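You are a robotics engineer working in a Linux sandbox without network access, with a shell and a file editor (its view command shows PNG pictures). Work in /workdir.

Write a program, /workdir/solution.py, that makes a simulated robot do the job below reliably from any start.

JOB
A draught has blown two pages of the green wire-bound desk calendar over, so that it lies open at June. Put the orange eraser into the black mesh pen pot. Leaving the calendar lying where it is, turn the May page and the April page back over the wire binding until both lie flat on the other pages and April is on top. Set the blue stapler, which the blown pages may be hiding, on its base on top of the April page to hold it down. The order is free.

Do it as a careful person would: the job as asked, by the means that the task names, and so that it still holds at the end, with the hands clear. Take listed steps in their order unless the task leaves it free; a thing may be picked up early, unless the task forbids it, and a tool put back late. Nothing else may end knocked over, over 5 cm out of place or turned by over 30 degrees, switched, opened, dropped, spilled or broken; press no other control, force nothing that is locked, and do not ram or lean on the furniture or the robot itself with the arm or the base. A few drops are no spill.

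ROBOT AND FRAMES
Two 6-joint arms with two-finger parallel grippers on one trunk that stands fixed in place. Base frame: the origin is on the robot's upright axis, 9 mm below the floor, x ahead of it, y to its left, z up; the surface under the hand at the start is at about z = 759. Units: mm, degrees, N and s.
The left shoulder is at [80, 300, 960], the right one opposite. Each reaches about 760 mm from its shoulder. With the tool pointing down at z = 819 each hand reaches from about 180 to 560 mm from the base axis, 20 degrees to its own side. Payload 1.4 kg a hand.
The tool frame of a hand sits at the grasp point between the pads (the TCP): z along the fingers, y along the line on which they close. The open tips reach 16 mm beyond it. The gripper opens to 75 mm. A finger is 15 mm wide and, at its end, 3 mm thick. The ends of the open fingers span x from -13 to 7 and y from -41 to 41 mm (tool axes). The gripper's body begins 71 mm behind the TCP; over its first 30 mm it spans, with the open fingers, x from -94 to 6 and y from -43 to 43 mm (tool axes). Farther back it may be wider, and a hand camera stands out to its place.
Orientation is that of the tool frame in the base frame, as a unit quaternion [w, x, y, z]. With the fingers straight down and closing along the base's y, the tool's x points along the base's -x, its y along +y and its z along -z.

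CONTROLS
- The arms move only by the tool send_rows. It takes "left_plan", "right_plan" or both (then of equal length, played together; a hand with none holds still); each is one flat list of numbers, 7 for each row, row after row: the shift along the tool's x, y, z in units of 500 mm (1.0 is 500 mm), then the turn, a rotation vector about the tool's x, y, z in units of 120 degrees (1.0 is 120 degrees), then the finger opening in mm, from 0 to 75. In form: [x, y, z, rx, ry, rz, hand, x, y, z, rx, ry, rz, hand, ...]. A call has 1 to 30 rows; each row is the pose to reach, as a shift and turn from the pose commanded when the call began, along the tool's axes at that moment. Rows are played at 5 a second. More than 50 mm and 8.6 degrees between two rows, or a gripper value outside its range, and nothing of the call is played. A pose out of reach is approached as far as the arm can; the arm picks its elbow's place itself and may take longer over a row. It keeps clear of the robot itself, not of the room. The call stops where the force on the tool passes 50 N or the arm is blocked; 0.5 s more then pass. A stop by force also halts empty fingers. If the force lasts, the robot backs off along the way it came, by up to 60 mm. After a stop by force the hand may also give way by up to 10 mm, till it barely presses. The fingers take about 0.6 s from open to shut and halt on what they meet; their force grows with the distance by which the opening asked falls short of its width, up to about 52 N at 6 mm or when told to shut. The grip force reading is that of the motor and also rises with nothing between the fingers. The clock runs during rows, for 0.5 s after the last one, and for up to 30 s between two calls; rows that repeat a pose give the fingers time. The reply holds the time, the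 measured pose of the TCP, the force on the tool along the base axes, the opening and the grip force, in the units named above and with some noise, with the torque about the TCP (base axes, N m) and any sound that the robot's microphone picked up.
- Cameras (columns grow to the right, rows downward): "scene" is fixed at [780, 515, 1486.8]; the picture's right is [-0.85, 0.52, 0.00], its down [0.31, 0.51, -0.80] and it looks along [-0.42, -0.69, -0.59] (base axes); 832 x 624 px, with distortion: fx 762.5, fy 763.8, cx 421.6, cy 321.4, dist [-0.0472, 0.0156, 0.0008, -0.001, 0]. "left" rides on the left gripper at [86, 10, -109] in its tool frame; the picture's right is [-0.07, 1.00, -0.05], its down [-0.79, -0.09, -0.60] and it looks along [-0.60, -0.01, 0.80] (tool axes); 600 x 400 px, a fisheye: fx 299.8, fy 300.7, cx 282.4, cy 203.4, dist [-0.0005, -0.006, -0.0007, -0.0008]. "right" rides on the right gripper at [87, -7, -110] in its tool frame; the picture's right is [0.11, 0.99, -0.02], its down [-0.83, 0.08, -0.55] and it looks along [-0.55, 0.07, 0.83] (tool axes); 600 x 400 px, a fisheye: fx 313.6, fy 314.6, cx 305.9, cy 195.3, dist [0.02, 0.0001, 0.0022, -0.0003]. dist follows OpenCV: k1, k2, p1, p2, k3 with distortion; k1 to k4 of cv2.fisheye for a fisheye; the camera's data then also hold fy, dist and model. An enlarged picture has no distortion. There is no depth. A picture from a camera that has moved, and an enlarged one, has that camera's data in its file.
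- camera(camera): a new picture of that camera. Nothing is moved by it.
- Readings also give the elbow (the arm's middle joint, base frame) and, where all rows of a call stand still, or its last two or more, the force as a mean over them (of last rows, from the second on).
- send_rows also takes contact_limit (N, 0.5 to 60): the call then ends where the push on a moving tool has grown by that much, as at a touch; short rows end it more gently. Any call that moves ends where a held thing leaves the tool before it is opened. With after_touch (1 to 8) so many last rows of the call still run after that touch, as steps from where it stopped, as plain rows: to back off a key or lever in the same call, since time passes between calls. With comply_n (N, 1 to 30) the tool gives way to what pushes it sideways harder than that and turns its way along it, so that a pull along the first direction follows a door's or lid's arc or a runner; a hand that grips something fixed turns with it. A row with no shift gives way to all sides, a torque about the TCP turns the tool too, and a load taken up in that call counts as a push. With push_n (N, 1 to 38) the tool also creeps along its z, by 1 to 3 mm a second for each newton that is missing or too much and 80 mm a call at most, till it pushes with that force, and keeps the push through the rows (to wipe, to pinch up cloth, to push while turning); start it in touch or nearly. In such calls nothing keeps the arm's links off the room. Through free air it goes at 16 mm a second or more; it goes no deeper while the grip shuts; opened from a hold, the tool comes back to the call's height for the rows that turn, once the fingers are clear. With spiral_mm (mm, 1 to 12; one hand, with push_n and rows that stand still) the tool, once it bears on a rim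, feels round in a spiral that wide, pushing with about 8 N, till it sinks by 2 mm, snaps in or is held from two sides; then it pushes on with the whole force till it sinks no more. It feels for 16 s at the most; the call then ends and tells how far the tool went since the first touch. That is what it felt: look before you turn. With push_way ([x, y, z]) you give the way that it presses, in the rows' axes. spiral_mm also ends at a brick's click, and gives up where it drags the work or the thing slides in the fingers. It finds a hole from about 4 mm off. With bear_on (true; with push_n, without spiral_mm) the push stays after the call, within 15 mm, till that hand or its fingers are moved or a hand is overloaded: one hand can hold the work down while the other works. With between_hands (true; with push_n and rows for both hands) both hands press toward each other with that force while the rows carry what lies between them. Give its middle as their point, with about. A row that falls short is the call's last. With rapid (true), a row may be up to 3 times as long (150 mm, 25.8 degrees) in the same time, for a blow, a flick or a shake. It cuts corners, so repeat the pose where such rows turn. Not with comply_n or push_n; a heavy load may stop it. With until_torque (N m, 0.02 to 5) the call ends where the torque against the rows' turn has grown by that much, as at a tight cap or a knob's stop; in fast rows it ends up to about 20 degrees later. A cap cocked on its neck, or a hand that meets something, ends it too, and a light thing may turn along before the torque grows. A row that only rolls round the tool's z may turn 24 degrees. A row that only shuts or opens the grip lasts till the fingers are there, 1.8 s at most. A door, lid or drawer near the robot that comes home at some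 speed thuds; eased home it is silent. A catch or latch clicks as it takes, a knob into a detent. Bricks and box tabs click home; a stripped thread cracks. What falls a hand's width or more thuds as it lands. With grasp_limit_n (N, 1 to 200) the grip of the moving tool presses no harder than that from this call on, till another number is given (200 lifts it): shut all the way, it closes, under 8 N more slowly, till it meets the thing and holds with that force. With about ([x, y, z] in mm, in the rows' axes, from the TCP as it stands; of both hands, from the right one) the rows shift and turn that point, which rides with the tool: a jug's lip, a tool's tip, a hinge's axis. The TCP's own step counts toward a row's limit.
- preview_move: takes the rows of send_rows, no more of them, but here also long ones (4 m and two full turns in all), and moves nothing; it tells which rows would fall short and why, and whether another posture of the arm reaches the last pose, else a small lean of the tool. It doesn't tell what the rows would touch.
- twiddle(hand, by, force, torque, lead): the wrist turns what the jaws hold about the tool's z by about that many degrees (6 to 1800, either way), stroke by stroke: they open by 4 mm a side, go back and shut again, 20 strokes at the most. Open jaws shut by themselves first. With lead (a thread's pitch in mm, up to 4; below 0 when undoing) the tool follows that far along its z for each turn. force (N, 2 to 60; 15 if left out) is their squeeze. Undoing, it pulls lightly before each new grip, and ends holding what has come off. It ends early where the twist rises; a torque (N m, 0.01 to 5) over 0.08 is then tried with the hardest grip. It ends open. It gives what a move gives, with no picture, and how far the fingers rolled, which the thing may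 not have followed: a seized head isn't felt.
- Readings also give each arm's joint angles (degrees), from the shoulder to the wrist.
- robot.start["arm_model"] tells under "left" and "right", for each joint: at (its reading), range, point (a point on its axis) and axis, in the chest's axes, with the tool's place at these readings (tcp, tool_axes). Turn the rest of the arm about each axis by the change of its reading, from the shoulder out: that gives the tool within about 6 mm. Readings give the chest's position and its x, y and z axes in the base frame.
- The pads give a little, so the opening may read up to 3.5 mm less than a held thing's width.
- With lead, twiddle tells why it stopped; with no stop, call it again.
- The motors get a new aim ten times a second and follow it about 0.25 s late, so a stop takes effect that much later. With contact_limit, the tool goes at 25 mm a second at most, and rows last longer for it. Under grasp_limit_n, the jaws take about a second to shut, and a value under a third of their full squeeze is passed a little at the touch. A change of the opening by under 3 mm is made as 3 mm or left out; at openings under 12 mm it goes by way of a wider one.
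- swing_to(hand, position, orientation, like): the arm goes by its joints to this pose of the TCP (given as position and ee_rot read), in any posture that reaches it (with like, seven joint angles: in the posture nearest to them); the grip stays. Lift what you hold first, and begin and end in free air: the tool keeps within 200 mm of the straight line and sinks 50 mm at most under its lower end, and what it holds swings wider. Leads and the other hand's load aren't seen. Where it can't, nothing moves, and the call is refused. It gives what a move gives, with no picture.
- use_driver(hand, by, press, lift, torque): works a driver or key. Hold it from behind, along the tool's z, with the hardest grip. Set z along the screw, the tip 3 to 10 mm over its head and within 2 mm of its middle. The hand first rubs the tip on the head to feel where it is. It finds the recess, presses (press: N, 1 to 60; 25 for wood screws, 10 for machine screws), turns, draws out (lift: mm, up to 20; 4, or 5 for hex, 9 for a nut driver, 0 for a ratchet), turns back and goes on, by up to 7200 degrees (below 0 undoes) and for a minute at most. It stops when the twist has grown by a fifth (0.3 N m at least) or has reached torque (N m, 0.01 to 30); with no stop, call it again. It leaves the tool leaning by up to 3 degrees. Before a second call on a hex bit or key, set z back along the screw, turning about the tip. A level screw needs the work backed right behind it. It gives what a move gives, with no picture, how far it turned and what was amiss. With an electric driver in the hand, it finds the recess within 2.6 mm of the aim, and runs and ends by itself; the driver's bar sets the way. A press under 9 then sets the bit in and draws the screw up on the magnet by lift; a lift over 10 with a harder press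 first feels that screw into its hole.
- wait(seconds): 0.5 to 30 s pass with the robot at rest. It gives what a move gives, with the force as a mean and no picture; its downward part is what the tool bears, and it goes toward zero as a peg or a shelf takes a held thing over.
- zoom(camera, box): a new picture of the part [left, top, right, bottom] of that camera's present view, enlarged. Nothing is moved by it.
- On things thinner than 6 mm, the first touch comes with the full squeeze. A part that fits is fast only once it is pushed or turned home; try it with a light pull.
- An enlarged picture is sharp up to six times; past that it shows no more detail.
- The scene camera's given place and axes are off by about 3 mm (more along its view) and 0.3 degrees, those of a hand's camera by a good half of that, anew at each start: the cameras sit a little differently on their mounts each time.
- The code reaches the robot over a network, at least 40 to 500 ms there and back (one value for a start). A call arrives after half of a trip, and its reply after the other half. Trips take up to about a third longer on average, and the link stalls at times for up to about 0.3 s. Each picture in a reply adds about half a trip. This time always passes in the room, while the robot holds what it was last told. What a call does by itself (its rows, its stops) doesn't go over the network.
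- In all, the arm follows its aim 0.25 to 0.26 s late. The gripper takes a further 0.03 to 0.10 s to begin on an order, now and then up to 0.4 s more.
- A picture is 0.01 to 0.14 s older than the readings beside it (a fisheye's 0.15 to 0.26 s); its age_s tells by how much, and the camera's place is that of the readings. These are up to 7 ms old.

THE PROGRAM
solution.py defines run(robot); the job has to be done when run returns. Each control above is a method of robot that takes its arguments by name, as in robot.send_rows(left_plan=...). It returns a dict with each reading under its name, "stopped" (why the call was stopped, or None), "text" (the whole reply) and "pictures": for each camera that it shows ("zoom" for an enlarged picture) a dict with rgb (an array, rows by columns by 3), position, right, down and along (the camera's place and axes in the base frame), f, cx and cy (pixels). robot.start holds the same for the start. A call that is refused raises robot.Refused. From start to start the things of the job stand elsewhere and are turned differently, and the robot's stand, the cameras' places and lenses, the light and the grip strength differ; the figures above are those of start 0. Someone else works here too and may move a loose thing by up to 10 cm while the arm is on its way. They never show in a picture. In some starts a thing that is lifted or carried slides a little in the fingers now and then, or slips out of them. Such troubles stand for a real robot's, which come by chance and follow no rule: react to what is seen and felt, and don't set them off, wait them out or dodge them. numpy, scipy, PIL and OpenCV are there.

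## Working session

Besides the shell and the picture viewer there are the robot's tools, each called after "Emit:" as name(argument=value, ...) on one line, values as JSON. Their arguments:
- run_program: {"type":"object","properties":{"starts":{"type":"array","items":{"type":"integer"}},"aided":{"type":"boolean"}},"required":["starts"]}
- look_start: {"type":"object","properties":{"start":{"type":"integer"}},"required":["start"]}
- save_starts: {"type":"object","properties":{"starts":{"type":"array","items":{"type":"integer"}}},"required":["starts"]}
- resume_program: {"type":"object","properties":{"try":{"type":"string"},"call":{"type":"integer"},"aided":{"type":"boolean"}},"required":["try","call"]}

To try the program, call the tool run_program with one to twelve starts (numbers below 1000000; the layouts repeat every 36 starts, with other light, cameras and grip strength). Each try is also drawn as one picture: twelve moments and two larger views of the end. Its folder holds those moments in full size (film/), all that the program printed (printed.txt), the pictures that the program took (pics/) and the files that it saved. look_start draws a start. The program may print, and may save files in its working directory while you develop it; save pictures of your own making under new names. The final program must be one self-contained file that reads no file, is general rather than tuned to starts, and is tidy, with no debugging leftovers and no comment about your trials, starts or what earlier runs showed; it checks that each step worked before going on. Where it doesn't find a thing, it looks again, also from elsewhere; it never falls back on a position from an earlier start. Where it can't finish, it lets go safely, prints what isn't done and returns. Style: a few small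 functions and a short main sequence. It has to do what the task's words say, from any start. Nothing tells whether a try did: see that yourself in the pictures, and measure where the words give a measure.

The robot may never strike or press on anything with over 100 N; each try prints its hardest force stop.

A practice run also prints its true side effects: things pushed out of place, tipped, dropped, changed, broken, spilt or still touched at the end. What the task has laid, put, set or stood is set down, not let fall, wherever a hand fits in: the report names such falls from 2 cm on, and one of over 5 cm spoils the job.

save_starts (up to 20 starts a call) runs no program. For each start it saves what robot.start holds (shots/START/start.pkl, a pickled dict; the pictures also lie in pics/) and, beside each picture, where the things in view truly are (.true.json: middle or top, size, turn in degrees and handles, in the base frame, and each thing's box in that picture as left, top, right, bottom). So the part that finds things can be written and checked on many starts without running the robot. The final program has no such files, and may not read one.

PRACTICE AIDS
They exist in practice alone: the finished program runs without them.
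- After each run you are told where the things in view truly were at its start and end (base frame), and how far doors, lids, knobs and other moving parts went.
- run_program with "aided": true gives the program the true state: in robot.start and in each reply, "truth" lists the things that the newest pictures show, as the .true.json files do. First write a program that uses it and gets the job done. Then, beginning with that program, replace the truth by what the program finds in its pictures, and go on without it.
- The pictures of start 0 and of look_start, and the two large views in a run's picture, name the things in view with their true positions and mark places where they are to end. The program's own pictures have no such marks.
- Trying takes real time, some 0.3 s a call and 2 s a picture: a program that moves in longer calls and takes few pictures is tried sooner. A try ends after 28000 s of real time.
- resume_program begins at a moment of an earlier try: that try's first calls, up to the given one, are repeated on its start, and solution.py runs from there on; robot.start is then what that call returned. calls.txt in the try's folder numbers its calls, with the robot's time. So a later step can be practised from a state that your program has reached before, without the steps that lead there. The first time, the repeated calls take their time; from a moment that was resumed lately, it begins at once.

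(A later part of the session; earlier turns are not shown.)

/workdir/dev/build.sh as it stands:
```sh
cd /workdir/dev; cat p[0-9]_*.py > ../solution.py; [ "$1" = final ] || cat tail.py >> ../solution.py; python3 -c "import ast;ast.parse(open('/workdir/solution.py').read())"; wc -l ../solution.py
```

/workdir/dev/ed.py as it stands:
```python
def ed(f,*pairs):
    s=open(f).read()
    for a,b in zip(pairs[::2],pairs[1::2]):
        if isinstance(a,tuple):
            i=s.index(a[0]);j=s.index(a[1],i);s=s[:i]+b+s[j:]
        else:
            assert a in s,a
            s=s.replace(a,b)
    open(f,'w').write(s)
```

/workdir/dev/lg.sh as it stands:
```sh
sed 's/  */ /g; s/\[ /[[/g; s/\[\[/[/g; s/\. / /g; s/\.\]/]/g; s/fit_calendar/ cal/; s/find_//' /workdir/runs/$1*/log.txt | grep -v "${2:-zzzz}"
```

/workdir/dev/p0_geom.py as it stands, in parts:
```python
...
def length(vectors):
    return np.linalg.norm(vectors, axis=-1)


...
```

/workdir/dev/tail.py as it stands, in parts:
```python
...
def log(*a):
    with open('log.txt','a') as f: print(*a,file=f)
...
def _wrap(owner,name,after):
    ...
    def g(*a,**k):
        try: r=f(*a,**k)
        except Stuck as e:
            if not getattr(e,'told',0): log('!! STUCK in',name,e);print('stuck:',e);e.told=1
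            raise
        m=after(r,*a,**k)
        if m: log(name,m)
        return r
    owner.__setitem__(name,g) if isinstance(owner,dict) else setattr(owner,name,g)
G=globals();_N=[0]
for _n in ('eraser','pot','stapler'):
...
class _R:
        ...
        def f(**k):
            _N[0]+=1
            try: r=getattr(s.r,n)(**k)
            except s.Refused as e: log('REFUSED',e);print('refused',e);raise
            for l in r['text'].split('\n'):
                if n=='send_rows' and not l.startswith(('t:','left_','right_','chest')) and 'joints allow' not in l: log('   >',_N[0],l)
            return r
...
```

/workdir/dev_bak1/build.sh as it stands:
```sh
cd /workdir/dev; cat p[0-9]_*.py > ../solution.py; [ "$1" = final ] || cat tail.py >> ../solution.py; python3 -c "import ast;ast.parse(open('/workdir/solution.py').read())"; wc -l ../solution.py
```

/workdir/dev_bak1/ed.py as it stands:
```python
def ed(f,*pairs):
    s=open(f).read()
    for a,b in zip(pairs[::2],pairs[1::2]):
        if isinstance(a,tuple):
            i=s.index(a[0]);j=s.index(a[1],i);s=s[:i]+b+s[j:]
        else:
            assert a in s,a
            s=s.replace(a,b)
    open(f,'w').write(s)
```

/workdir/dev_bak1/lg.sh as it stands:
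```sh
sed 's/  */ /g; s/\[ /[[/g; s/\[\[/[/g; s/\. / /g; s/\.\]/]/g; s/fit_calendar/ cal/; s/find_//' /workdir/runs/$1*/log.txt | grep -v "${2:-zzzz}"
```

View /workdir/runs/020_start228/film.png

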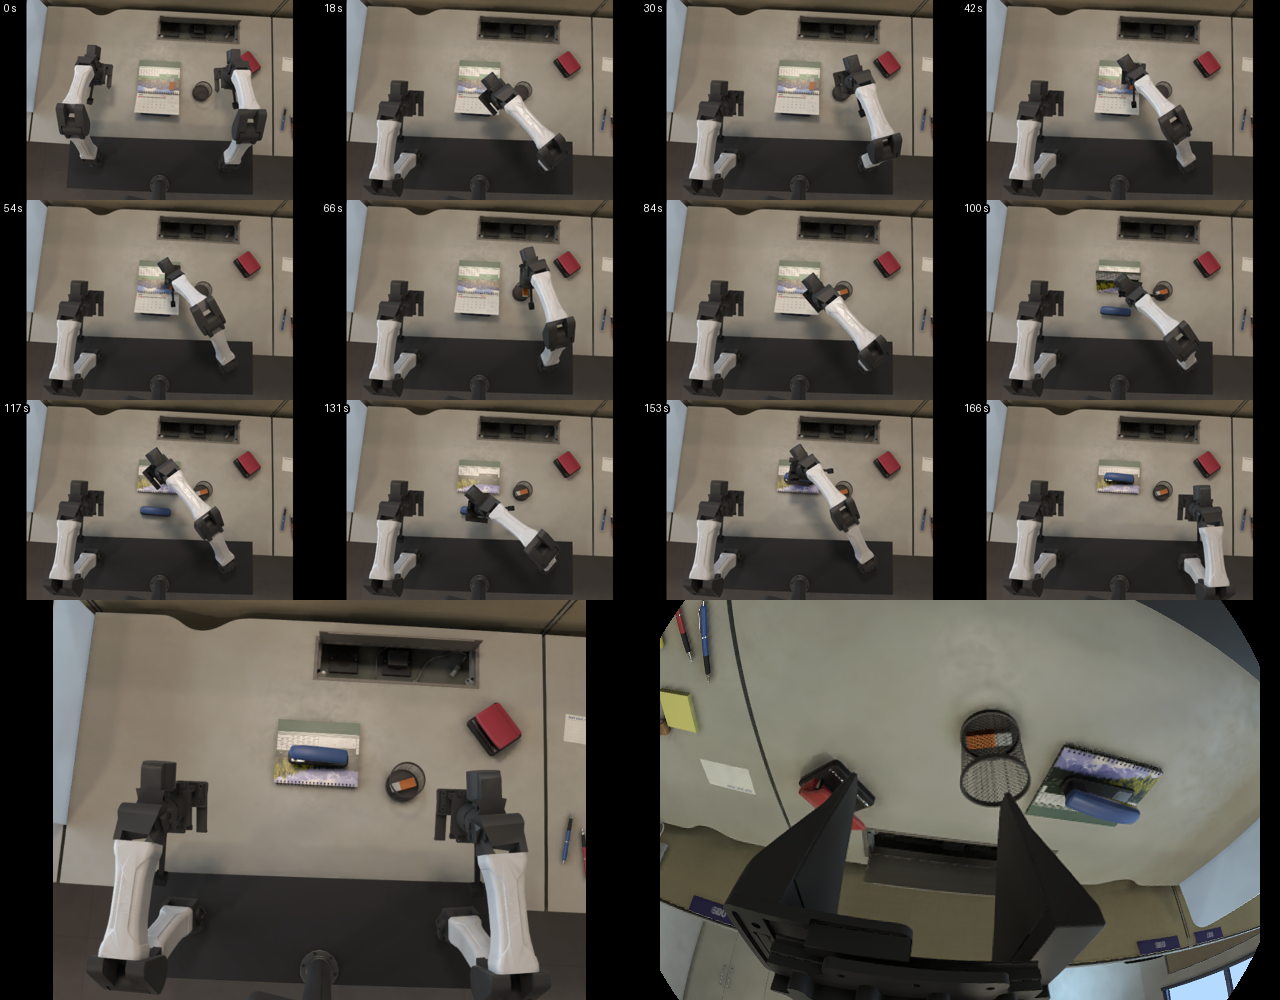

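```bash
cd /workdir/runs; ls -la --time-style=full-iso 020_start228/film | cut -c30-; ls 020_start236/pics | grep png | tr '\n' ' '; tail -1 020_start236/calls.txt; df -h /workdir | tail -1
```

```text
96 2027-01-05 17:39:54.213633857 +0000 .
96 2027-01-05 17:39:54.225633857 +0000 ..
16 1970-01-01 00:00:00.000000000 +0000 00_0s.png
72 1970-01-01 00:00:00.000000000 +0000 01_18s.png
64 1970-01-01 00:00:00.000000000 +0000 02_30s.png
31 1970-01-01 00:00:00.000000000 +0000 03_42s.png
11 1970-01-01 00:00:00.000000000 +0000 04_54s.png
31 1970-01-01 00:00:00.000000000 +0000 05_66s.png
74 1970-01-01 00:00:00.000000000 +0000 06_84s.png
04 1970-01-01 00:00:00.000000000 +0000 07_100s.png
63 1970-01-01 00:00:00.000000000 +0000 08_117s.png
23 1970-01-01 00:00:00.000000000 +0000 09_131s.png
95 1970-01-01 00:00:00.000000000 +0000 10_153s.png
05 1970-01-01 00:00:00.000000000 +0000 11_166s.png
000_left.png 000_right.png 000_scene.png 006_right.png 011_right.png 012_scene.png 018_right.png 019_scene.png 024_right.png 030_right.png 046_right.png 053_right.png 061_right.png 066_right.png 082_right.png 083_scene.png 087_right.png 093_right.png 100_right.png 115_scene.png 119_right.png 101 156.9 s send_rows
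/dev/vda        252G  2.6G   79G   4% /
```

```bash
cd /workdir/dev; python3 - <<'E'
from ed import ed
ed('tail.py','''            return r
        return f
''','''            if n=='send_rows' and 'truth' in s.start: _trace(s,r,k)
            return r
        return f
_P={}
def _trace(s,r,k):
    import traceback
    who='<'.join(f"{f.name}:{f.lineno}" for f in traceback.extract_stack()[::-1] if f.name in('swing','line','settle','grip','stow_eraser','turn_pages','set_stapler','let_go','release','park','look_at'))
    for t in s.r.camera(camera='scene')['truth']:
        if t['name'] in('pen pot','desk calendar','stapler'):
            c=np.array(t['centre']);o=_P.setdefault(t['name'],c)
            if length(c-o)>1.2: log('MOVED',t['name'],c-o,who);_P[t['name']]=c
''')
E
sh build.sh; for k in "calendar June" "calendar April" "pot hand \[" "eraser hand \[" "stapler hand \["; do echo -n "$k: "; cat ../runs/0{19,20}_*/log.txt | grep "$k" | awk '{print $NF}' | sort -n | awk '{a[NR]=$1} END{for(i=1;i<=14;i++)printf "%s ",a[i]; print "... q10",a[int(NR/10)],"med",a[int(NR/2)],NR}'; done; grep -h -B2 shows_april ../runs/0{18,19,20}_*/log.txt | awk '{printf "%s ",$NF}'
```

```text
1024 ../solution.py
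calendar June: 0.47 0.49 0.49 0.50 0.50 0.51 0.52 0.52 0.53 0.53 0.53 0.54 0.54 0.54 ... q10 0.57 med 0.65 285
calendar April: 0.46 0.48 0.50 0.51 0.51 0.52 0.52 0.53 0.54 0.54 0.55 0.56 0.57 0.58 ... q10 0.52 med 0.71 79
pot hand \[: 0.51 0.56 0.57 0.60 0.61 0.62 0.63 0.65 0.66 0.66 0.66 0.66 0.66 0.66 ... q10 0.66 med 0.76 105
eraser hand \[: 0.82 0.83 0.87 0.87 0.89 0.89 0.89 0.89 0.89 0.89 0.89 0.90 0.90 0.90 ... q10 0.89 med 0.93 80
stapler hand \[: 0.92 0.93 0.94 0.94 0.94 0.94 0.94 0.94 0.94 0.94 0.94 0.94 0.94 0.95 ... q10 0.94 med 0.96 66
0.73 0.51 True -- 0.71 0.50 True -- 0.72 0.50 True -- 0.74 0.55 True -- 0.74 0.55 True -- 0.72 0.54 True -- 0.64 0.49 True -- 0.66 0.47 True -- 0.74 0.58 True -- 0.67 0.54 True -- 0.72 0.50 True -- 0.71 0.49 True -- 0.72 0.57 True -- 0.72 0.56 True -- 0.72 0.53 True -- 0.72 0.50 True -- 0.73 0.53 True -- 0.73 0.52 True -- 0.73 0.51 True -- 0.72 0.55 True -- 0.71 0.55 True -- 0.72 0.55 True -- 0.72 0.53 True -- 0.75 0.55 True -- 0.73 0.54 True -- 0.73 0.52 True 
```

Emit:
run_program(starts=[238,230,232], aided=true)

```text
start 238: the program ran to its end; ended at 176 s after 154 calls; force stops 0; side effects: none; picture: runs/021_start238/film.png
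truly, at the start (base frame, mm): eraser middle [548.0, -37.0, 760.0], turned 0.0 degrees; pen pot middle [507.0, -187.0, 796.0], turned -90.0 degrees; april page middle [439.0, 33.0, 784.0], turned to 150.6 degrees (shut 0.0, open 335.0); may page middle [439.0, 33.0, 784.0], turned to 150.5 degrees (shut 0.0, open 335.0); stapler middle [391.0, 34.0, 760.0], turned -101.0 degrees; desk calendar middle [581.0, 32.0, 749.0], turned 90.0 degrees; hole punch lever middle [569.0, -408.0, 800.0], turned to -0.0 degrees (shut 0.0, open 16.0); hole punch middle [577.0, -413.0, 763.0], turned -125.0 degrees; sparkling water bottle middle [663.0, 286.0, 851.0], turned -99.0 degrees; lid middle [663.0, 286.0, 955.0], turned -99.0 degrees; stapler arm middle [391.0, 32.0, 784.0], turned to -0.0 degrees (shut 0.0, open 9.0); june page middle [567.0, 32.0, 754.0], turned to 0.2 degrees (shut 0.0, open 335.0); july page middle [567.0, 32.0, 754.0], turned to 0.2 degrees (shut 0.0, open 335.0); august page middle [567.0, 32.0, 753.0], turned to 0.1 degrees (shut 0.0, open 335.0); september page middle [567.0, 32.0, 753.0], turned to 0.1 degrees (shut 0.0, open 335.0); october page middle [567.0, 32.0, 753.0], turned to 0.1 degrees (shut 0.0, open 335.0)
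truly, at the end (base frame, mm): eraser middle [516.0, -188.0, 755.0], turned 123.0 degrees; pen pot middle [510.0, -192.0, 796.0], turned -88.0 degrees; april page middle [569.0, 34.0, 754.0], turned to 0.2 degrees (shut 0.0, open 335.0); may page middle [569.0, 34.0, 754.0], turned to 0.1 degrees (shut 0.0, open 335.0); stapler middle [572.0, 54.0, 770.0], turned -121.0 degrees; desk calendar middle [583.0, 34.0, 749.0], turned 89.0 degrees; hole punch lever middle [569.0, -408.0, 800.0], turned to -0.0 degrees (shut 0.0, open 16.0); lid middle [663.0, 286.0, 955.0], turned -99.0 degrees; hole punch middle [577.0, -413.0, 763.0], turned -125.0 degrees; sparkling water bottle middle [663.0, 286.0, 851.0], turned -99.0 degrees; pen middle [395.0, -626.0, 750.0], turned -10.0 degrees; stapler arm middle [572.0, 53.0, 794.0], turned to -0.0 degrees (shut 0.0, open 9.0)
truly, parts that move: april page turns from 0 (shut) to 335 (open) degrees: 150.6 at the start, 0 to 150.7 on the way, 0.2 at the end; may page turns from 0 (shut) to 335 (open) degrees: 150.5 at the start, 0 to 150.6 on the way, 0.1 at the end; hole punch lever turns from 0 (shut) to 16 (open) degrees: -0 at the start, -0 to -0 on the way, -0 at the end; stapler arm turns from 0 (shut) to 9 (open) degrees: -0 at the start, -0 to -0 on the way, -0 at the end; june page turns from 0 (shut) to 335 (open) degrees: 0.2 at the start, 0 to 0.3 on the way, 0.1 at the end; july page turns from 0 (shut) to 335 (open) degrees: 0.2 at the start, 0 to 0.2 on the way, 0.1 at the end; august page turns from 0 (shut) to 335 (open) degrees: 0.1 at the start, 0 to 0.2 on the way, 0.1 at the end; september page turns from 0 (shut) to 335 (open) degrees: 0.1 at the start, 0 to 0.1 on the way, 0.1 at the end

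start 230: the program ran to its end; ended at 184 s after 156 calls; force stops 0; side effects: none; picture: runs/021_start230/film.png
truly, at the start (base frame, mm): eraser middle [476.0, -61.0, 769.0], turned -5.0 degrees; pen pot middle [423.0, -207.0, 802.0], turned -95.0 degrees; april page middle [374.0, 18.0, 795.0], turned to 148.1 degrees (shut 0.0, open 335.0); may page middle [375.0, 18.0, 796.0], turned to 148.0 degrees (shut 0.0, open 335.0); stapler middle [340.0, 33.0, 769.0], turned -99.0 degrees; desk calendar middle [515.0, 6.0, 758.0], turned 85.0 degrees; hole punch lever middle [568.0, -441.0, 807.0], turned to -0.0 degrees (shut 0.0, open 16.0); hole punch middle [577.0, -446.0, 771.0], turned -119.0 degrees; stapler arm middle [340.0, 32.0, 793.0], turned to -0.0 degrees (shut 0.0, open 9.0); june page middle [501.0, 7.0, 763.0], turned to 0.2 degrees (shut 0.0, open 335.0); july page middle [501.0, 7.0, 763.0], turned to 0.2 degrees (shut 0.0, open 335.0); august page middle [501.0, 7.0, 762.0], turned to 0.1 degrees (shut 0.0, open 335.0); september page middle [501.0, 7.0, 762.0], turned to 0.1 degrees (shut 0.0, open 335.0); october page middle [501.0, 7.0, 762.0], turned to 0.1 degrees (shut 0.0, open 335.0); november page middle [501.0, 7.0, 761.0], turned to 0.0 degrees (shut 0.0, open 335.0); december page middle [501.0, 7.0, 761.0], turned to -0.0 degrees (shut 0.0, open 335.0)
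truly, at the end (base frame, mm): eraser middle [428.0, -202.0, 763.0], turned 156.0 degrees; pen pot middle [425.0, -207.0, 802.0], turned -95.0 degrees; april page middle [506.0, 20.0, 763.0], turned to 0.1 degrees (shut 0.0, open 335.0); may page middle [506.0, 20.0, 763.0], turned to 0.1 degrees (shut 0.0, open 335.0); stapler middle [504.0, 23.0, 778.0], turned -96.0 degrees; desk calendar middle [520.0, 18.0, 758.0], turned 84.0 degrees; hole punch lever middle [568.0, -441.0, 807.0], turned to -0.0 degrees (shut 0.0, open 16.0); stapler arm middle [505.0, 22.0, 802.0], turned to -0.0 degrees (shut 0.0, open 9.0); pen middle [275.0, -636.0, 758.0], turned -15.0 degrees; hole punch middle [577.0, -446.0, 771.0], turned -119.0 degrees; june page middle [506.0, 20.0, 763.0], turned to 0.1 degrees (shut 0.0, open 335.0); july page middle [506.0, 20.0, 762.0], turned to 0.1 degrees (shut 0.0, open 335.0); august page middle [506.0, 20.0, 762.0], turned to 0.1 degrees (shut 0.0, open 335.0); september page middle [506.0, 20.0, 762.0], turned to 0.0 degrees (shut 0.0, open 335.0); october page middle [506.0, 20.0, 761.0], turned to 0.0 degrees (shut 0.0, open 335.0); november page middle [506.0, 20.0, 761.0], turned to 0.0 degrees (shut 0.0, open 335.0)
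truly, parts that move: april page turns from 0 (shut) to 335 (open) degrees: 148.1 at the start, 0 to 149.7 on the way, 0.1 at the end; may page turns from 0 (shut) to 335 (open) degrees: 148 at the start, 0 to 149.7 on the way, 0.1 at the end; hole punch lever turns from 0 (shut) to 16 (open) degrees: -0 at the start, -0 to -0 on the way, -0 at the end; stapler arm turns from 0 (shut) to 9 (open) degrees: -0 at the start, -0 to -0 on the way, -0 at the end; june page turns from 0 (shut) to 335 (open) degrees: 0.2 at the start, 0 to 0.3 on the way, 0.1 at the end; july page turns from 0 (shut) to 335 (open) degrees: 0.2 at the start, 0 to 0.2 on the way, 0.1 at the end; august page turns from 0 (shut) to 335 (open) degrees: 0.1 at the start, 0 to 0.2 on the way, 0.1 at the end; september page turns from 0 (shut) to 335 (open) degrees: 0.1 at the start, 0 to 0.1 on the way, 0 at the end

start 232: the program ran to its end; ended at 245 s after 160 calls; force stops 0; side effects: none; picture: runs/021_start232/film.png
truly, at the start (base frame, mm): eraser middle [503.0, 32.0, 767.0], turned 7.0 degrees; pen pot middle [481.0, -122.0, 803.0], turned -83.0 degrees; april page middle [385.0, 89.0, 788.0], turned to 152.3 degrees (shut 0.0, open 335.0); may page middle [385.0, 89.0, 789.0], turned to 152.2 degrees (shut 0.0, open 335.0); stapler middle [335.0, 94.0, 767.0], turned -78.0 degrees; desk calendar middle [528.0, 105.0, 755.0], turned 97.0 degrees; stapler arm middle [335.0, 92.0, 793.0], turned to -0.0 degrees (shut 0.0, open 9.0); hole punch lever middle [632.0, -330.0, 806.0], turned to -0.0 degrees (shut 0.0, open 16.0); june page middle [514.0, 103.0, 760.0], turned to 0.2 degrees (shut 0.0, open 335.0); july page middle [514.0, 103.0, 760.0],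 turned to 0.2 degrees (shut 0.0, open 335.0); august page middle [514.0, 103.0, 759.0], turned to 0.1 degrees (shut 0.0, open 335.0); september page middle [514.0, 103.0, 759.0], turned to 0.1 degrees (shut 0.0, open 335.0); october page middle [514.0, 103.0, 759.0], turned to 0.1 degrees (shut 0.0, open 335.0); november page middle [514.0, 103.0, 758.0], turned to 0.0 degrees (shut 0.0, open 335.0); december page middle [514.0, 103.0, 758.0], turned to -0.0 degrees (shut 0.0, open 335.0); calendar stand middle [530.0, 105.0, 754.0], turned to -0.0 degrees (shut 0.0, open 24.0)
truly, at the end (base frame, mm): eraser middle [479.0, -128.0, 767.0], turned 161.0 degrees; pen pot middle [483.0, -124.0, 803.0], turned -83.0 degrees; april page middle [521.0, 103.0, 760.0], turned to 0.2 degrees (shut 0.0, open 335.0); may page middle [521.0, 103.0, 760.0], turned to 0.1 degrees (shut 0.0, open 335.0); stapler middle [509.0, 106.0, 777.0], turned -112.0 degrees; desk calendar middle [535.0, 104.0, 755.0], turned 96.0 degrees; stapler arm middle [509.0, 104.0, 802.0], turned to -0.0 degrees (shut 0.0, open 9.0); june page middle [521.0, 103.0, 760.0], turned to 0.1 degrees (shut 0.0, open 335.0); july page middle [521.0, 103.0, 760.0], turned to 0.1 degrees (shut 0.0, open 335.0); pen middle [422.0, -572.0, 756.0], turned -3.0 degrees; august page middle [521.0, 103.0, 759.0], turned to 0.1 degrees (shut 0.0, open 335.0); october page middle [521.0, 103.0, 759.0], turned to 0.0 degrees (shut 0.0, open 335.0); hole punch lever middle [632.0, -330.0, 806.0], turned to -0.0 degrees (shut 0.0, open 16.0); calendar stand middle [537.0, 105.0, 754.0], turned to -0.0 degrees (shut 0.0, open 24.0); pen middle [387.0, -621.0, 756.0], turned 12.0 degrees; hole punch middle [639.0, -338.0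, 769.0], turned -138.0 degrees
truly, parts that move: april page turns from 0 (shut) to 335 (open) degrees: 152.3 at the start, 0.1 to 152.6 on the way, 0.2 at the end; may page turns from 0 (shut) to 335 (open) degrees: 152.2 at the start, 0 to 152.5 on the way, 0.1 at the end; stapler arm turns from 0 (shut) to 9 (open) degrees: -0 at the start, -0 to -0 on the way, -0 at the end; hole punch lever turns from 0 (shut) to 16 (open) degrees: -0 at the start, -0 to -0 on the way, -0 at the end; june page turns from 0 (shut) to 335 (open) degrees: 0.2 at the start, 0 to 0.3 on the way, 0.1 at the end; july page turns from 0 (shut) to 335 (open) degrees: 0.2 at the start, 0 to 0.2 on the way, 0.1 at the end; august page turns from 0 (shut) to 335 (open) degrees: 0.1 at the start, 0 to 0.2 on the way, 0.1 at the end; september page turns from 0 (shut) to 335 (open) degrees: 0.1 at the start, 0 to 0.1 on the way, 0.1 at the end
```

```bash
cd /workdir/dev; for r in 238 230 232; do echo == $r; sh lg.sh 021_start$r | grep "MOVED\|right pages\|right pot\|grip (0, 200" | uniq | cut -c1-130; done; grep -n "" ../solution.py | sed -n '/def stow_eraser/,/def let_go/p' | grep "line\|swing\|settle\|release\|seek\|look\|pick\|approach" | cut -c1-90
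```

```text
== 238
rank right pot n81 -1 [7 -218 105] yaw0 lean15 . [7 -218 75] yaw0 lean15
rank right pot n81 32 [11 -218 110] yaw0 lean15 . [11 -218 92] yaw0 lean15
rank right pot n81 32 [11 -219 110] yaw0 lean15 . [11 -219 91] yaw0 lean15
MOVED pen pot [3 -5 0] grip:555<release:810<stow_eraser:866
rank right pages n45 24 [-150 -108 72] yaw64 lean58 . [38 -92 105] yaw64 lean58
rank right pages n45 23 [-150 -108 72] yaw64 lean58 . [38 -92 105] yaw64 lean58
MOVED stapler [2 -1 1] grip:555<set_stapler:919
grip (0, 200) -> 33.3 at [-106 -4 19] yaw80 lean42
MOVED stapler [-9 -7 14] line:542<set_stapler:921
MOVED stapler [7 5 12] line:542<settle:551<set_stapler:922
MOVED stapler [1 1 4] line:542<settle:551<set_stapler:922
MOVED stapler [177 25 -7] line:542<set_stapler:923
MOVED stapler [0 -5 -12] line:542<settle:551<set_stapler:924
MOVED stapler [3 2 -3] line:542<set_stapler:927
MOVED desk calendar [2 2 0] line:542<set_stapler:927
== 230
rank right pot n98 3 [5 -218 99] yaw0 lean10 . [5 -218 70] yaw0 lean10
MOVED desk calendar [4 10 0] grip:555<stow_eraser:853
rank right pot n99 33 [12 -218 104] yaw0 lean10 . [12 -218 87] yaw0 lean10
rank right pot n99 33 [11 -226 104] yaw0 lean10 . [11 -226 87] yaw0 lean10
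MOVED pen pot [2 0 0] grip:555<release:810<stow_eraser:866
rank right pages n29 27 [-140 -113 82] yaw88 lean42 . [38 -92 105] yaw88 lean42
grip (0, 200) -> 33.5 at [-85 11 18] yaw87 lean35
MOVED stapler [-5 -5 14] line:542<set_stapler:921
MOVED stapler [3 4 12] line:542<settle:551<set_stapler:922
MOVED stapler [167 -10 -15] line:542<set_stapler:923
MOVED stapler [0 1 -1] line:542<settle:551<set_stapler:924
MOVED desk calendar [1 2 0] line:542<settle:551<set_stapler:924
MOVED stapler [-1 0 1] line:542<settle:551<set_stapler:924
MOVED stapler [0 -1 1] line:542<settle:551<set_stapler:924
MOVED stapler [0 1 -1] line:542<set_stapler:927
MOVED stapler [0 0 -2] grip:555<release:810<set_stapler:928
== 232
rank right pot n93 -3 [3 -218 107] yaw0 lean10 . [3 -218 77] yaw0 lean10
MOVED desk calendar [1 -1 0] grip:555<stow_eraser:853
MOVED desk calendar [-1 -1 0] line:542<stow_eraser:857
rank right pot n92 31 [10 -218 115] yaw0 lean10 . [10 -218 93] yaw0 lean10
rank right pot n92 30 [11 -219 115] yaw0 lean10 . [11 -219 93] yaw0 lean10
MOVED pen pot [2 -2 0] grip:555<release:810<stow_eraser:866
rank right pages n33 29 [-147 -106 72] yaw73 lean42 . [38 -92 105] yaw73 lean42
rank right pages n33 28 [-147 -106 72] yaw73 lean42 . [38 -92 105] yaw73 lean42
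MOVED desk calendar [3 1 0] line:542<turn_pages:887
MOVED stapler [1 0 1] grip:555<set_stapler:919
grip (0, 200) -> 35.4 at [-116 25 20] yaw-265 lean35
grip (0, 200) -> 35.2 at [-116 25 20] yaw-265 lean35
MOVED stapler [-7 -8 11] line:542<set_stapler:921
MOVED stapler [5 6 16] line:542<settle:551<set_stapler:922
MOVED stapler [167 18 -7] line:542<set_stapler:923
MOVED stapler [6 -4 -10] line:542<settle:551<set_stapler:924
MOVED desk calendar [2 1 0] line:542<settle:551<set_stapler:924
MOVED stapler [0 -2 -1] line:542<settle:551<set_stapler:924
MOVED desk calendar [0 -2 0] line:542<settle:551<set_stapler:924
MOVED stapler [2 1 0] line:542<set_stapler:927
MOVED desk calendar [2 1 0] line:542<set_stapler:927
839:    pot = desk.seek("pot", -1.5 * HALF_WIDTH * Y)
842:    eraser = desk.seek("eraser", PAGE_LENGTH / 2 * X)
846:    hover, _, near, grasp = desk.approach("eraser", eraser_plans)
847:    arm.line(near)
848:    arm.line(shifted(grasp, 3 * Z), step=8)
849:    arm.settle(shifted(grasp, 3 * Z))
851:    arm.line(shifted(grasp, -4 * Z), step=4)  # rest the fingertips lightly on the pag
853:    pick(desk, "eraser", grasp, 25)
857:    arm.line(hover)
859:    above, brink, dip = desk.approach("pot", lambda pot: pot_plans(pot, desk.load))
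860:    arm.line(brink)
861:    arm.settle(brink)
865:    arm.line(dip, step=8)
866:    release(desk, above, 11)
867:    desk.seek("pot", middle_of(desk.things["pot"]))
884:    desk.swing(hover)
885:    arm.line(before)
886:    arm.settle(before, 3)
887:    arm.line(under, *arc, step=11)
888:    arm.line(arc[-1] @ pose(-30 * Z))
891:    if not any(shows_april(desk.look_at(spot)) for spot in (70 * X, 30 * X)):
898:    expected = coloured_outline(view, stapler.frame, STAPLER_SHAPE.coloured * stapler.
908:    stapler = desk.seek("stapler", np.array([-0.7 * PAGE_LENGTH, 0, 30]))
914:    _, grasp, above, place, way_out = desk.approach("stapler", stapler_plans)
915:    arm.line(grasp)
916:    arm.settle(grasp, 3)
919:    pick(desk, "stapler", grasp, 200)
921:    arm.line(lifted, step=10)
922:    arm.settle(lifted, 4)
923:    arm.line(shifted(place, 22 * Z), shifted(place, 5 * Z), step=12)
924:    arm.settle(shifted(place, 5 * Z), 3)
927:    arm.line(place, step=4)
928:    release(desk, way_out, 40)
929:    if not on_page(desk.seek("stapler", place[:3, 3])):
```

```bash
cd /workdir/dev && wc -l p*.py tail.py && cat build.sh && cat p0_geom.py p1_view.py p2_calendar.py
```

```text
   87 p0_geom.py
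   70 p1_view.py
   97 p2_calendar.py
  150 p3_things.py
  153 p4_arm.py
  175 p5_desk.py
  237 p6_steps.py
   13 pic.py
   55 tail.py
 1037 total
cd /workdir/dev; cat p[0-9]_*.py > ../solution.py; [ "$1" = final ] || cat tail.py >> ../solution.py; python3 -c "import ast;ast.parse(open('/workdir/solution.py').read())"; wc -l ../solution.py
"""Tidy the desk: eraser into the pen pot, calendar back to April, stapler on top.

Lengths are in mm, angles in degrees, poses are 4x4 matrices in the calendar's frame.
That frame sits in the middle of the wire binding: x runs across the lying pages,
y along the binding, z up. Cameras and arms learn where they stand in it by looking
at the calendar.
"""
from collections import namedtuple
from contextlib import suppress
from itertools import product

import cv2
import numpy as np
from numpy.linalg import inv
from scipy.optimize import least_squares, minimize
from scipy.spatial.transform import Rotation

X, Y, Z = np.eye(3)

HALF_WIDTH, PAGE_LENGTH, STAND_LENGTH = 108.7, 139, 170.5
DESK, PAGE_TOP, BINDING_TOP = -6, 3.5, 7


class Stuck(Exception):
    """A step cannot be carried on."""


# ---------------------------------------------------------------- geometry

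def turn(vector):
    return Rotation.from_rotvec(vector, degrees=True).as_matrix()


def pose(position=(0, 0, 0), rotation=np.eye(3)):
    result = np.zeros(rotation.shape[:-2] + (4, 4))
    result[..., :3, :3], result[..., :3, 3], result[..., 3, 3] = rotation, position, 1
    return result


def apply(frame, points):
    return np.asarray(points, float) @ frame[:3, :3].T + frame[:3, 3]


def within(frame, points):
    return (np.asarray(points, float) - frame[:3, 3]) @ frame[:3, :3]


def shifted(frame, shift):
    return pose(shift) @ frame


def gap(start, end):
    """Shift and rotation vector that lead from start to end."""
    rotation = Rotation.from_matrix(end[..., :3, :3] @ inv(start[..., :3, :3]))
    return end[..., :3, 3] - start[..., :3, 3], rotation.as_rotvec(degrees=True)


def heading(vector):
    return np.degrees(np.arctan2(vector[1], vector[0]))


def length(vectors):
    return np.linalg.norm(vectors, axis=-1)


def grid(xs, ys, z):
    return np.stack(np.broadcast_arrays(*np.meshgrid(xs, ys, indexing="ij"), z), -1).astype(float)


def box(xs, ys, zs):
    return np.array(list(product(xs, ys, zs)), float)


def outside(points, low, high):
    """Distance of points from a box, negative within it."""
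    beyond = np.maximum(low - points, points - high)
    return length(beyond.clip(0)) + beyond.max(-1).clip(None, 0)


def page_frame(angle):
    return pose(rotation=turn(-angle * Y))


def floor_under(point):
    return PAGE_TOP if -7 < point[0] < STAND_LENGTH and abs(point[1]) < HALF_WIDTH else DESK


# ---------------------------------------------------------------- pictures

class View:
    """A picture, its camera's pose, and its tones against the bare desk."""

    def __init__(self, picture, correction):
        axes = np.array([picture[name] for name in ("right", "down", "along")]).T
        self.place = correction @ pose(picture["position"], Rotation.from_matrix(axes).as_matrix())
        self.focal = np.array([picture["f"], picture.get("fy", picture["f"])])
        self.middle = np.array([picture["cx"], picture["cy"]])
        self.lens = np.array(picture.get("dist", np.zeros(5)), float)
        self.fisheye = picture.get("model") == "fisheye"
        rgb = cv2.GaussianBlur(np.float32(picture["rgb"]), (0, 0), 0.7)
        self.clear = np.float32(rgb.max(2) > 3)
        self.log_rgb = np.log(rgb + 6)
        self.balance(self.desk_colour())

    def desk_colour(self):
        points = grid(range(-200, 320, 10), range(-450, 400, 10), DESK)
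        colours = self.sample(self.log_rgb, points)[self.sees(points)]
        colours = colours if len(colours) > 50 else self.log_rgb.reshape(-1, 3)
        light = colours.mean(1)
        return np.median(colours[light > np.percentile(light, 80) - 0.35], 0)

    def balance(self, desk):
        """Tones are logarithms of lightness, greenness and blueness; the desk's are zero."""
        red, green, blue = np.moveaxis(self.log_rgb - desk, 2, 0)
        self.tones = np.dstack([(red + green + blue) / 3, green - (red + blue) / 2, blue - red])
        self.colours = np.exp([red, green, blue])

    def pixels(self, points):
        local = within(self.place, points)
        flat = local[..., :2] / np.maximum(local[..., 2:], 1e-3)
        radius = np.maximum(length(flat)[..., None], 1e-9)
        if self.fisheye:
            angle = np.arctan(radius)
            flat = flat * angle / radius * np.polyval([*self.lens[::-1], 1], angle ** 2)
        else:
            square = np.minimum(radius, 1.5) ** 2
            flat = flat * (1 + self.lens[0] * square + self.lens[1] * square ** 2)
        return np.clip(flat * self.focal + self.middle, -9999, 9999)

    def point_at(self, pixel, height):
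        flat = (pixel - self.middle) / self.focal
        if self.fisheye:
            flat = flat * np.tan(length(flat)) / max(length(flat), 1e-9)
        ray = self.place[:3, :3] @ [*flat, 1]
        return self.place[:3, 3] + ray * (height - self.place[2, 3]) / min(ray[2], -1e-3)

    def sample(self, image, points):
        pixels = np.float32(self.pixels(points))
        values = cv2.remap(image, pixels.reshape(-1, *pixels.shape[-2:]), None,
                           cv2.INTER_LINEAR, borderMode=cv2.BORDER_CONSTANT)
        return values.reshape(pixels.shape[:-1] + image.shape[2:])

    def sees(self, points):
        return self.sample(self.clear, points) > 0.99

    def beside(self, points, tangents, distance):
        """Points that appear this far to one side of a curve."""
        across = np.cross(tangents, points - self.place[:3, 3])
        return points + distance * across / length(across)[..., None]

    def outline(self, points):
        return cv2.convexHull(np.float32(self.pixels(points)))

    def hide(self, points):
        cv2.fillConvexPoly(self.clear, np.int32(self.outline(points)), 0)


# ---------------------------------------------------------------- finding the calendar

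# The print of a month: bands of one tone each, from an upper edge to the foot of the page.
# An edge gives x at evenly spaced places across the page.
PRINTS = {
    "June": [((0.15, -0.05, 0.25), [-1, -1]),
             ((-0.4, -0.08, 0.25), [17, 19, 19, 16, 26, 21, 29, 32]),
             ((-0.35, 0, -0.12), [30, 40, 46, 39, 45, 44, 50, 60]),
             ((-0.5, 0.35, 0.2), [64, 66, 68, 64, 64])],
    "April": [((0.2, -0.07, 0.18), [-1, -1]),
              ((-0.5, 0.1, -0.2), [41, 43, 45, 44, 40, 28, 18, 9]),
              ((-0.65, 0.1, -0.05), [68, 68])],
}


def drawn_calendar(month, points):
    """Tones of the calendar, open at this month, at points of its own frame."""
    x, y = points[..., 0], points[..., 1]
    tones = np.zeros(points.shape, np.float32)
    for tone, edge in PRINTS[month]:
        tones[x > np.interp(y, np.linspace(-HALF_WIDTH, HALF_WIDTH, len(edge)), edge)] = tone
    tones[(x > 101) | (x > 86.5) & ((y > 0) | (y < -101))] = 0.15, 0, 0.03
    tones[x > 128] = -0.1, 0.07, 0.05
    tones[x > PAGE_LENGTH] = -0.55, 0.12, 0.07
    tones[(x < 7) & (abs(y) < 102) & (abs(y % 9.43 - 4.7) < 2)] = -0.8, 0, 0
    tones[(x < -1) | (x > STAND_LENGTH) | (abs(y) > HALF_WIDTH)] = 0
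    return tones


def blurred(image, width):
    return cv2.GaussianBlur(image, (0, 0), width).reshape(image.shape)


def pattern(tones, weight, width):
    """Detail of about this width, freed from shading, glare and local contrast."""
    def mean(image, span):
        return blurred(image * weight, span) / (blurred(weight, span) + 1e-3)

    detail = mean(tones, width) - mean(tones, 4 * width)
    power = mean((detail ** 2).sum(2, keepdims=True), 5 * width)
    return weight * detail / np.sqrt(power + 0.03 ** 2)


def likeness(first, second):
    return float((first * second).sum() / np.sqrt((first ** 2).sum() * (second ** 2).sum() + 1e-9))


def spot_calendar(view, month):
    """The most likely pose of the calendar anywhere on the desk, to within a centimetre."""
    points = grid(range(-2, 190, 4), range(-124, 125, 4), PAGE_TOP)
    model = pattern(drawn_calendar(month, points), np.ones_like(points[..., :1], np.float32), 1.5)
    desk = grid(range(-320, 400, 4), range(-420, 420, 4), PAGE_TOP)
    found = []
    for yaw in range(-40, 41, 4):
        frame = pose(rotation=turn(yaw * Z))
        world = apply(frame, desk)
        seen = pattern(view.sample(view.tones, world), np.float32(view.sees(world))[..., None], 1.5)
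        _, score, _, (column, row) = cv2.minMaxLoc(cv2.matchTemplate(seen, model, cv2.TM_CCORR))
        found.append((score, frame @ pose(desk[row, column] - points[0, 0])))
    return max(found, key=lambda entry: entry[0])[1]


def fit_calendar(view, month, guess, freedoms):
    """Refine a pose of the calendar in its plane (3) or in space (6), and rate the fit from 0 to 1."""
    xs = np.arange(1, 183, 1.5)
    heights = np.interp(xs, [0, PAGE_LENGTH, PAGE_LENGTH + 8], [PAGE_TOP + 1, PAGE_TOP - 1, 0])
    points = grid(xs, np.arange(-120, 121, 1.5), heights[:, None])
    drawn = np.mean([drawn_calendar(month, points + step)
                     for step in box([-0.5, 0, 0.5], [-0.5, 0, 0.5], [0])], 0)

    def varied(change):
        x, y, yaw, z, roll, pitch = np.pad(change, (0, 6 - freedoms))
        return guess @ pose([85 + x, y, z], turn([roll, pitch, yaw])) @ pose(-85 * X)

    def misfit(change):
        tones = view.sample(view.tones, apply(varied(change), points))
        return (pattern(tones, weight, width) - model)[::stride, ::stride].ravel()

    def slopes(change):
        base = misfit(change)
        return np.transpose([(misfit(change + step) - base) / 0.2 for step in 0.2 * np.eye(len(change))])

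    for width, stride in ((4, 3), (2, 2), (1, 1)):
        weight = np.float32(view.sees(apply(guess, points)))[..., None]
        model = pattern(drawn, weight, width)
        fit = least_squares(misfit, np.zeros(freedoms), slopes, loss="soft_l1",
                            f_scale=0.4, x_scale=3, ftol=1e-3, max_nfev=15)
        guess = varied(fit.x)
    return guess, likeness(fit.fun + model.ravel(), model.ravel()) * min(1, weight.mean() / 0.5)


def find_calendar(view, month):
    """The calendar's pose in a hand's view, tried from where it is expected and from where it is spotted."""
    return max((fit_calendar(view, month, guess, 6) for guess in (np.eye(4), spot_calendar(view, month))),
               key=lambda fit: fit[1])
```

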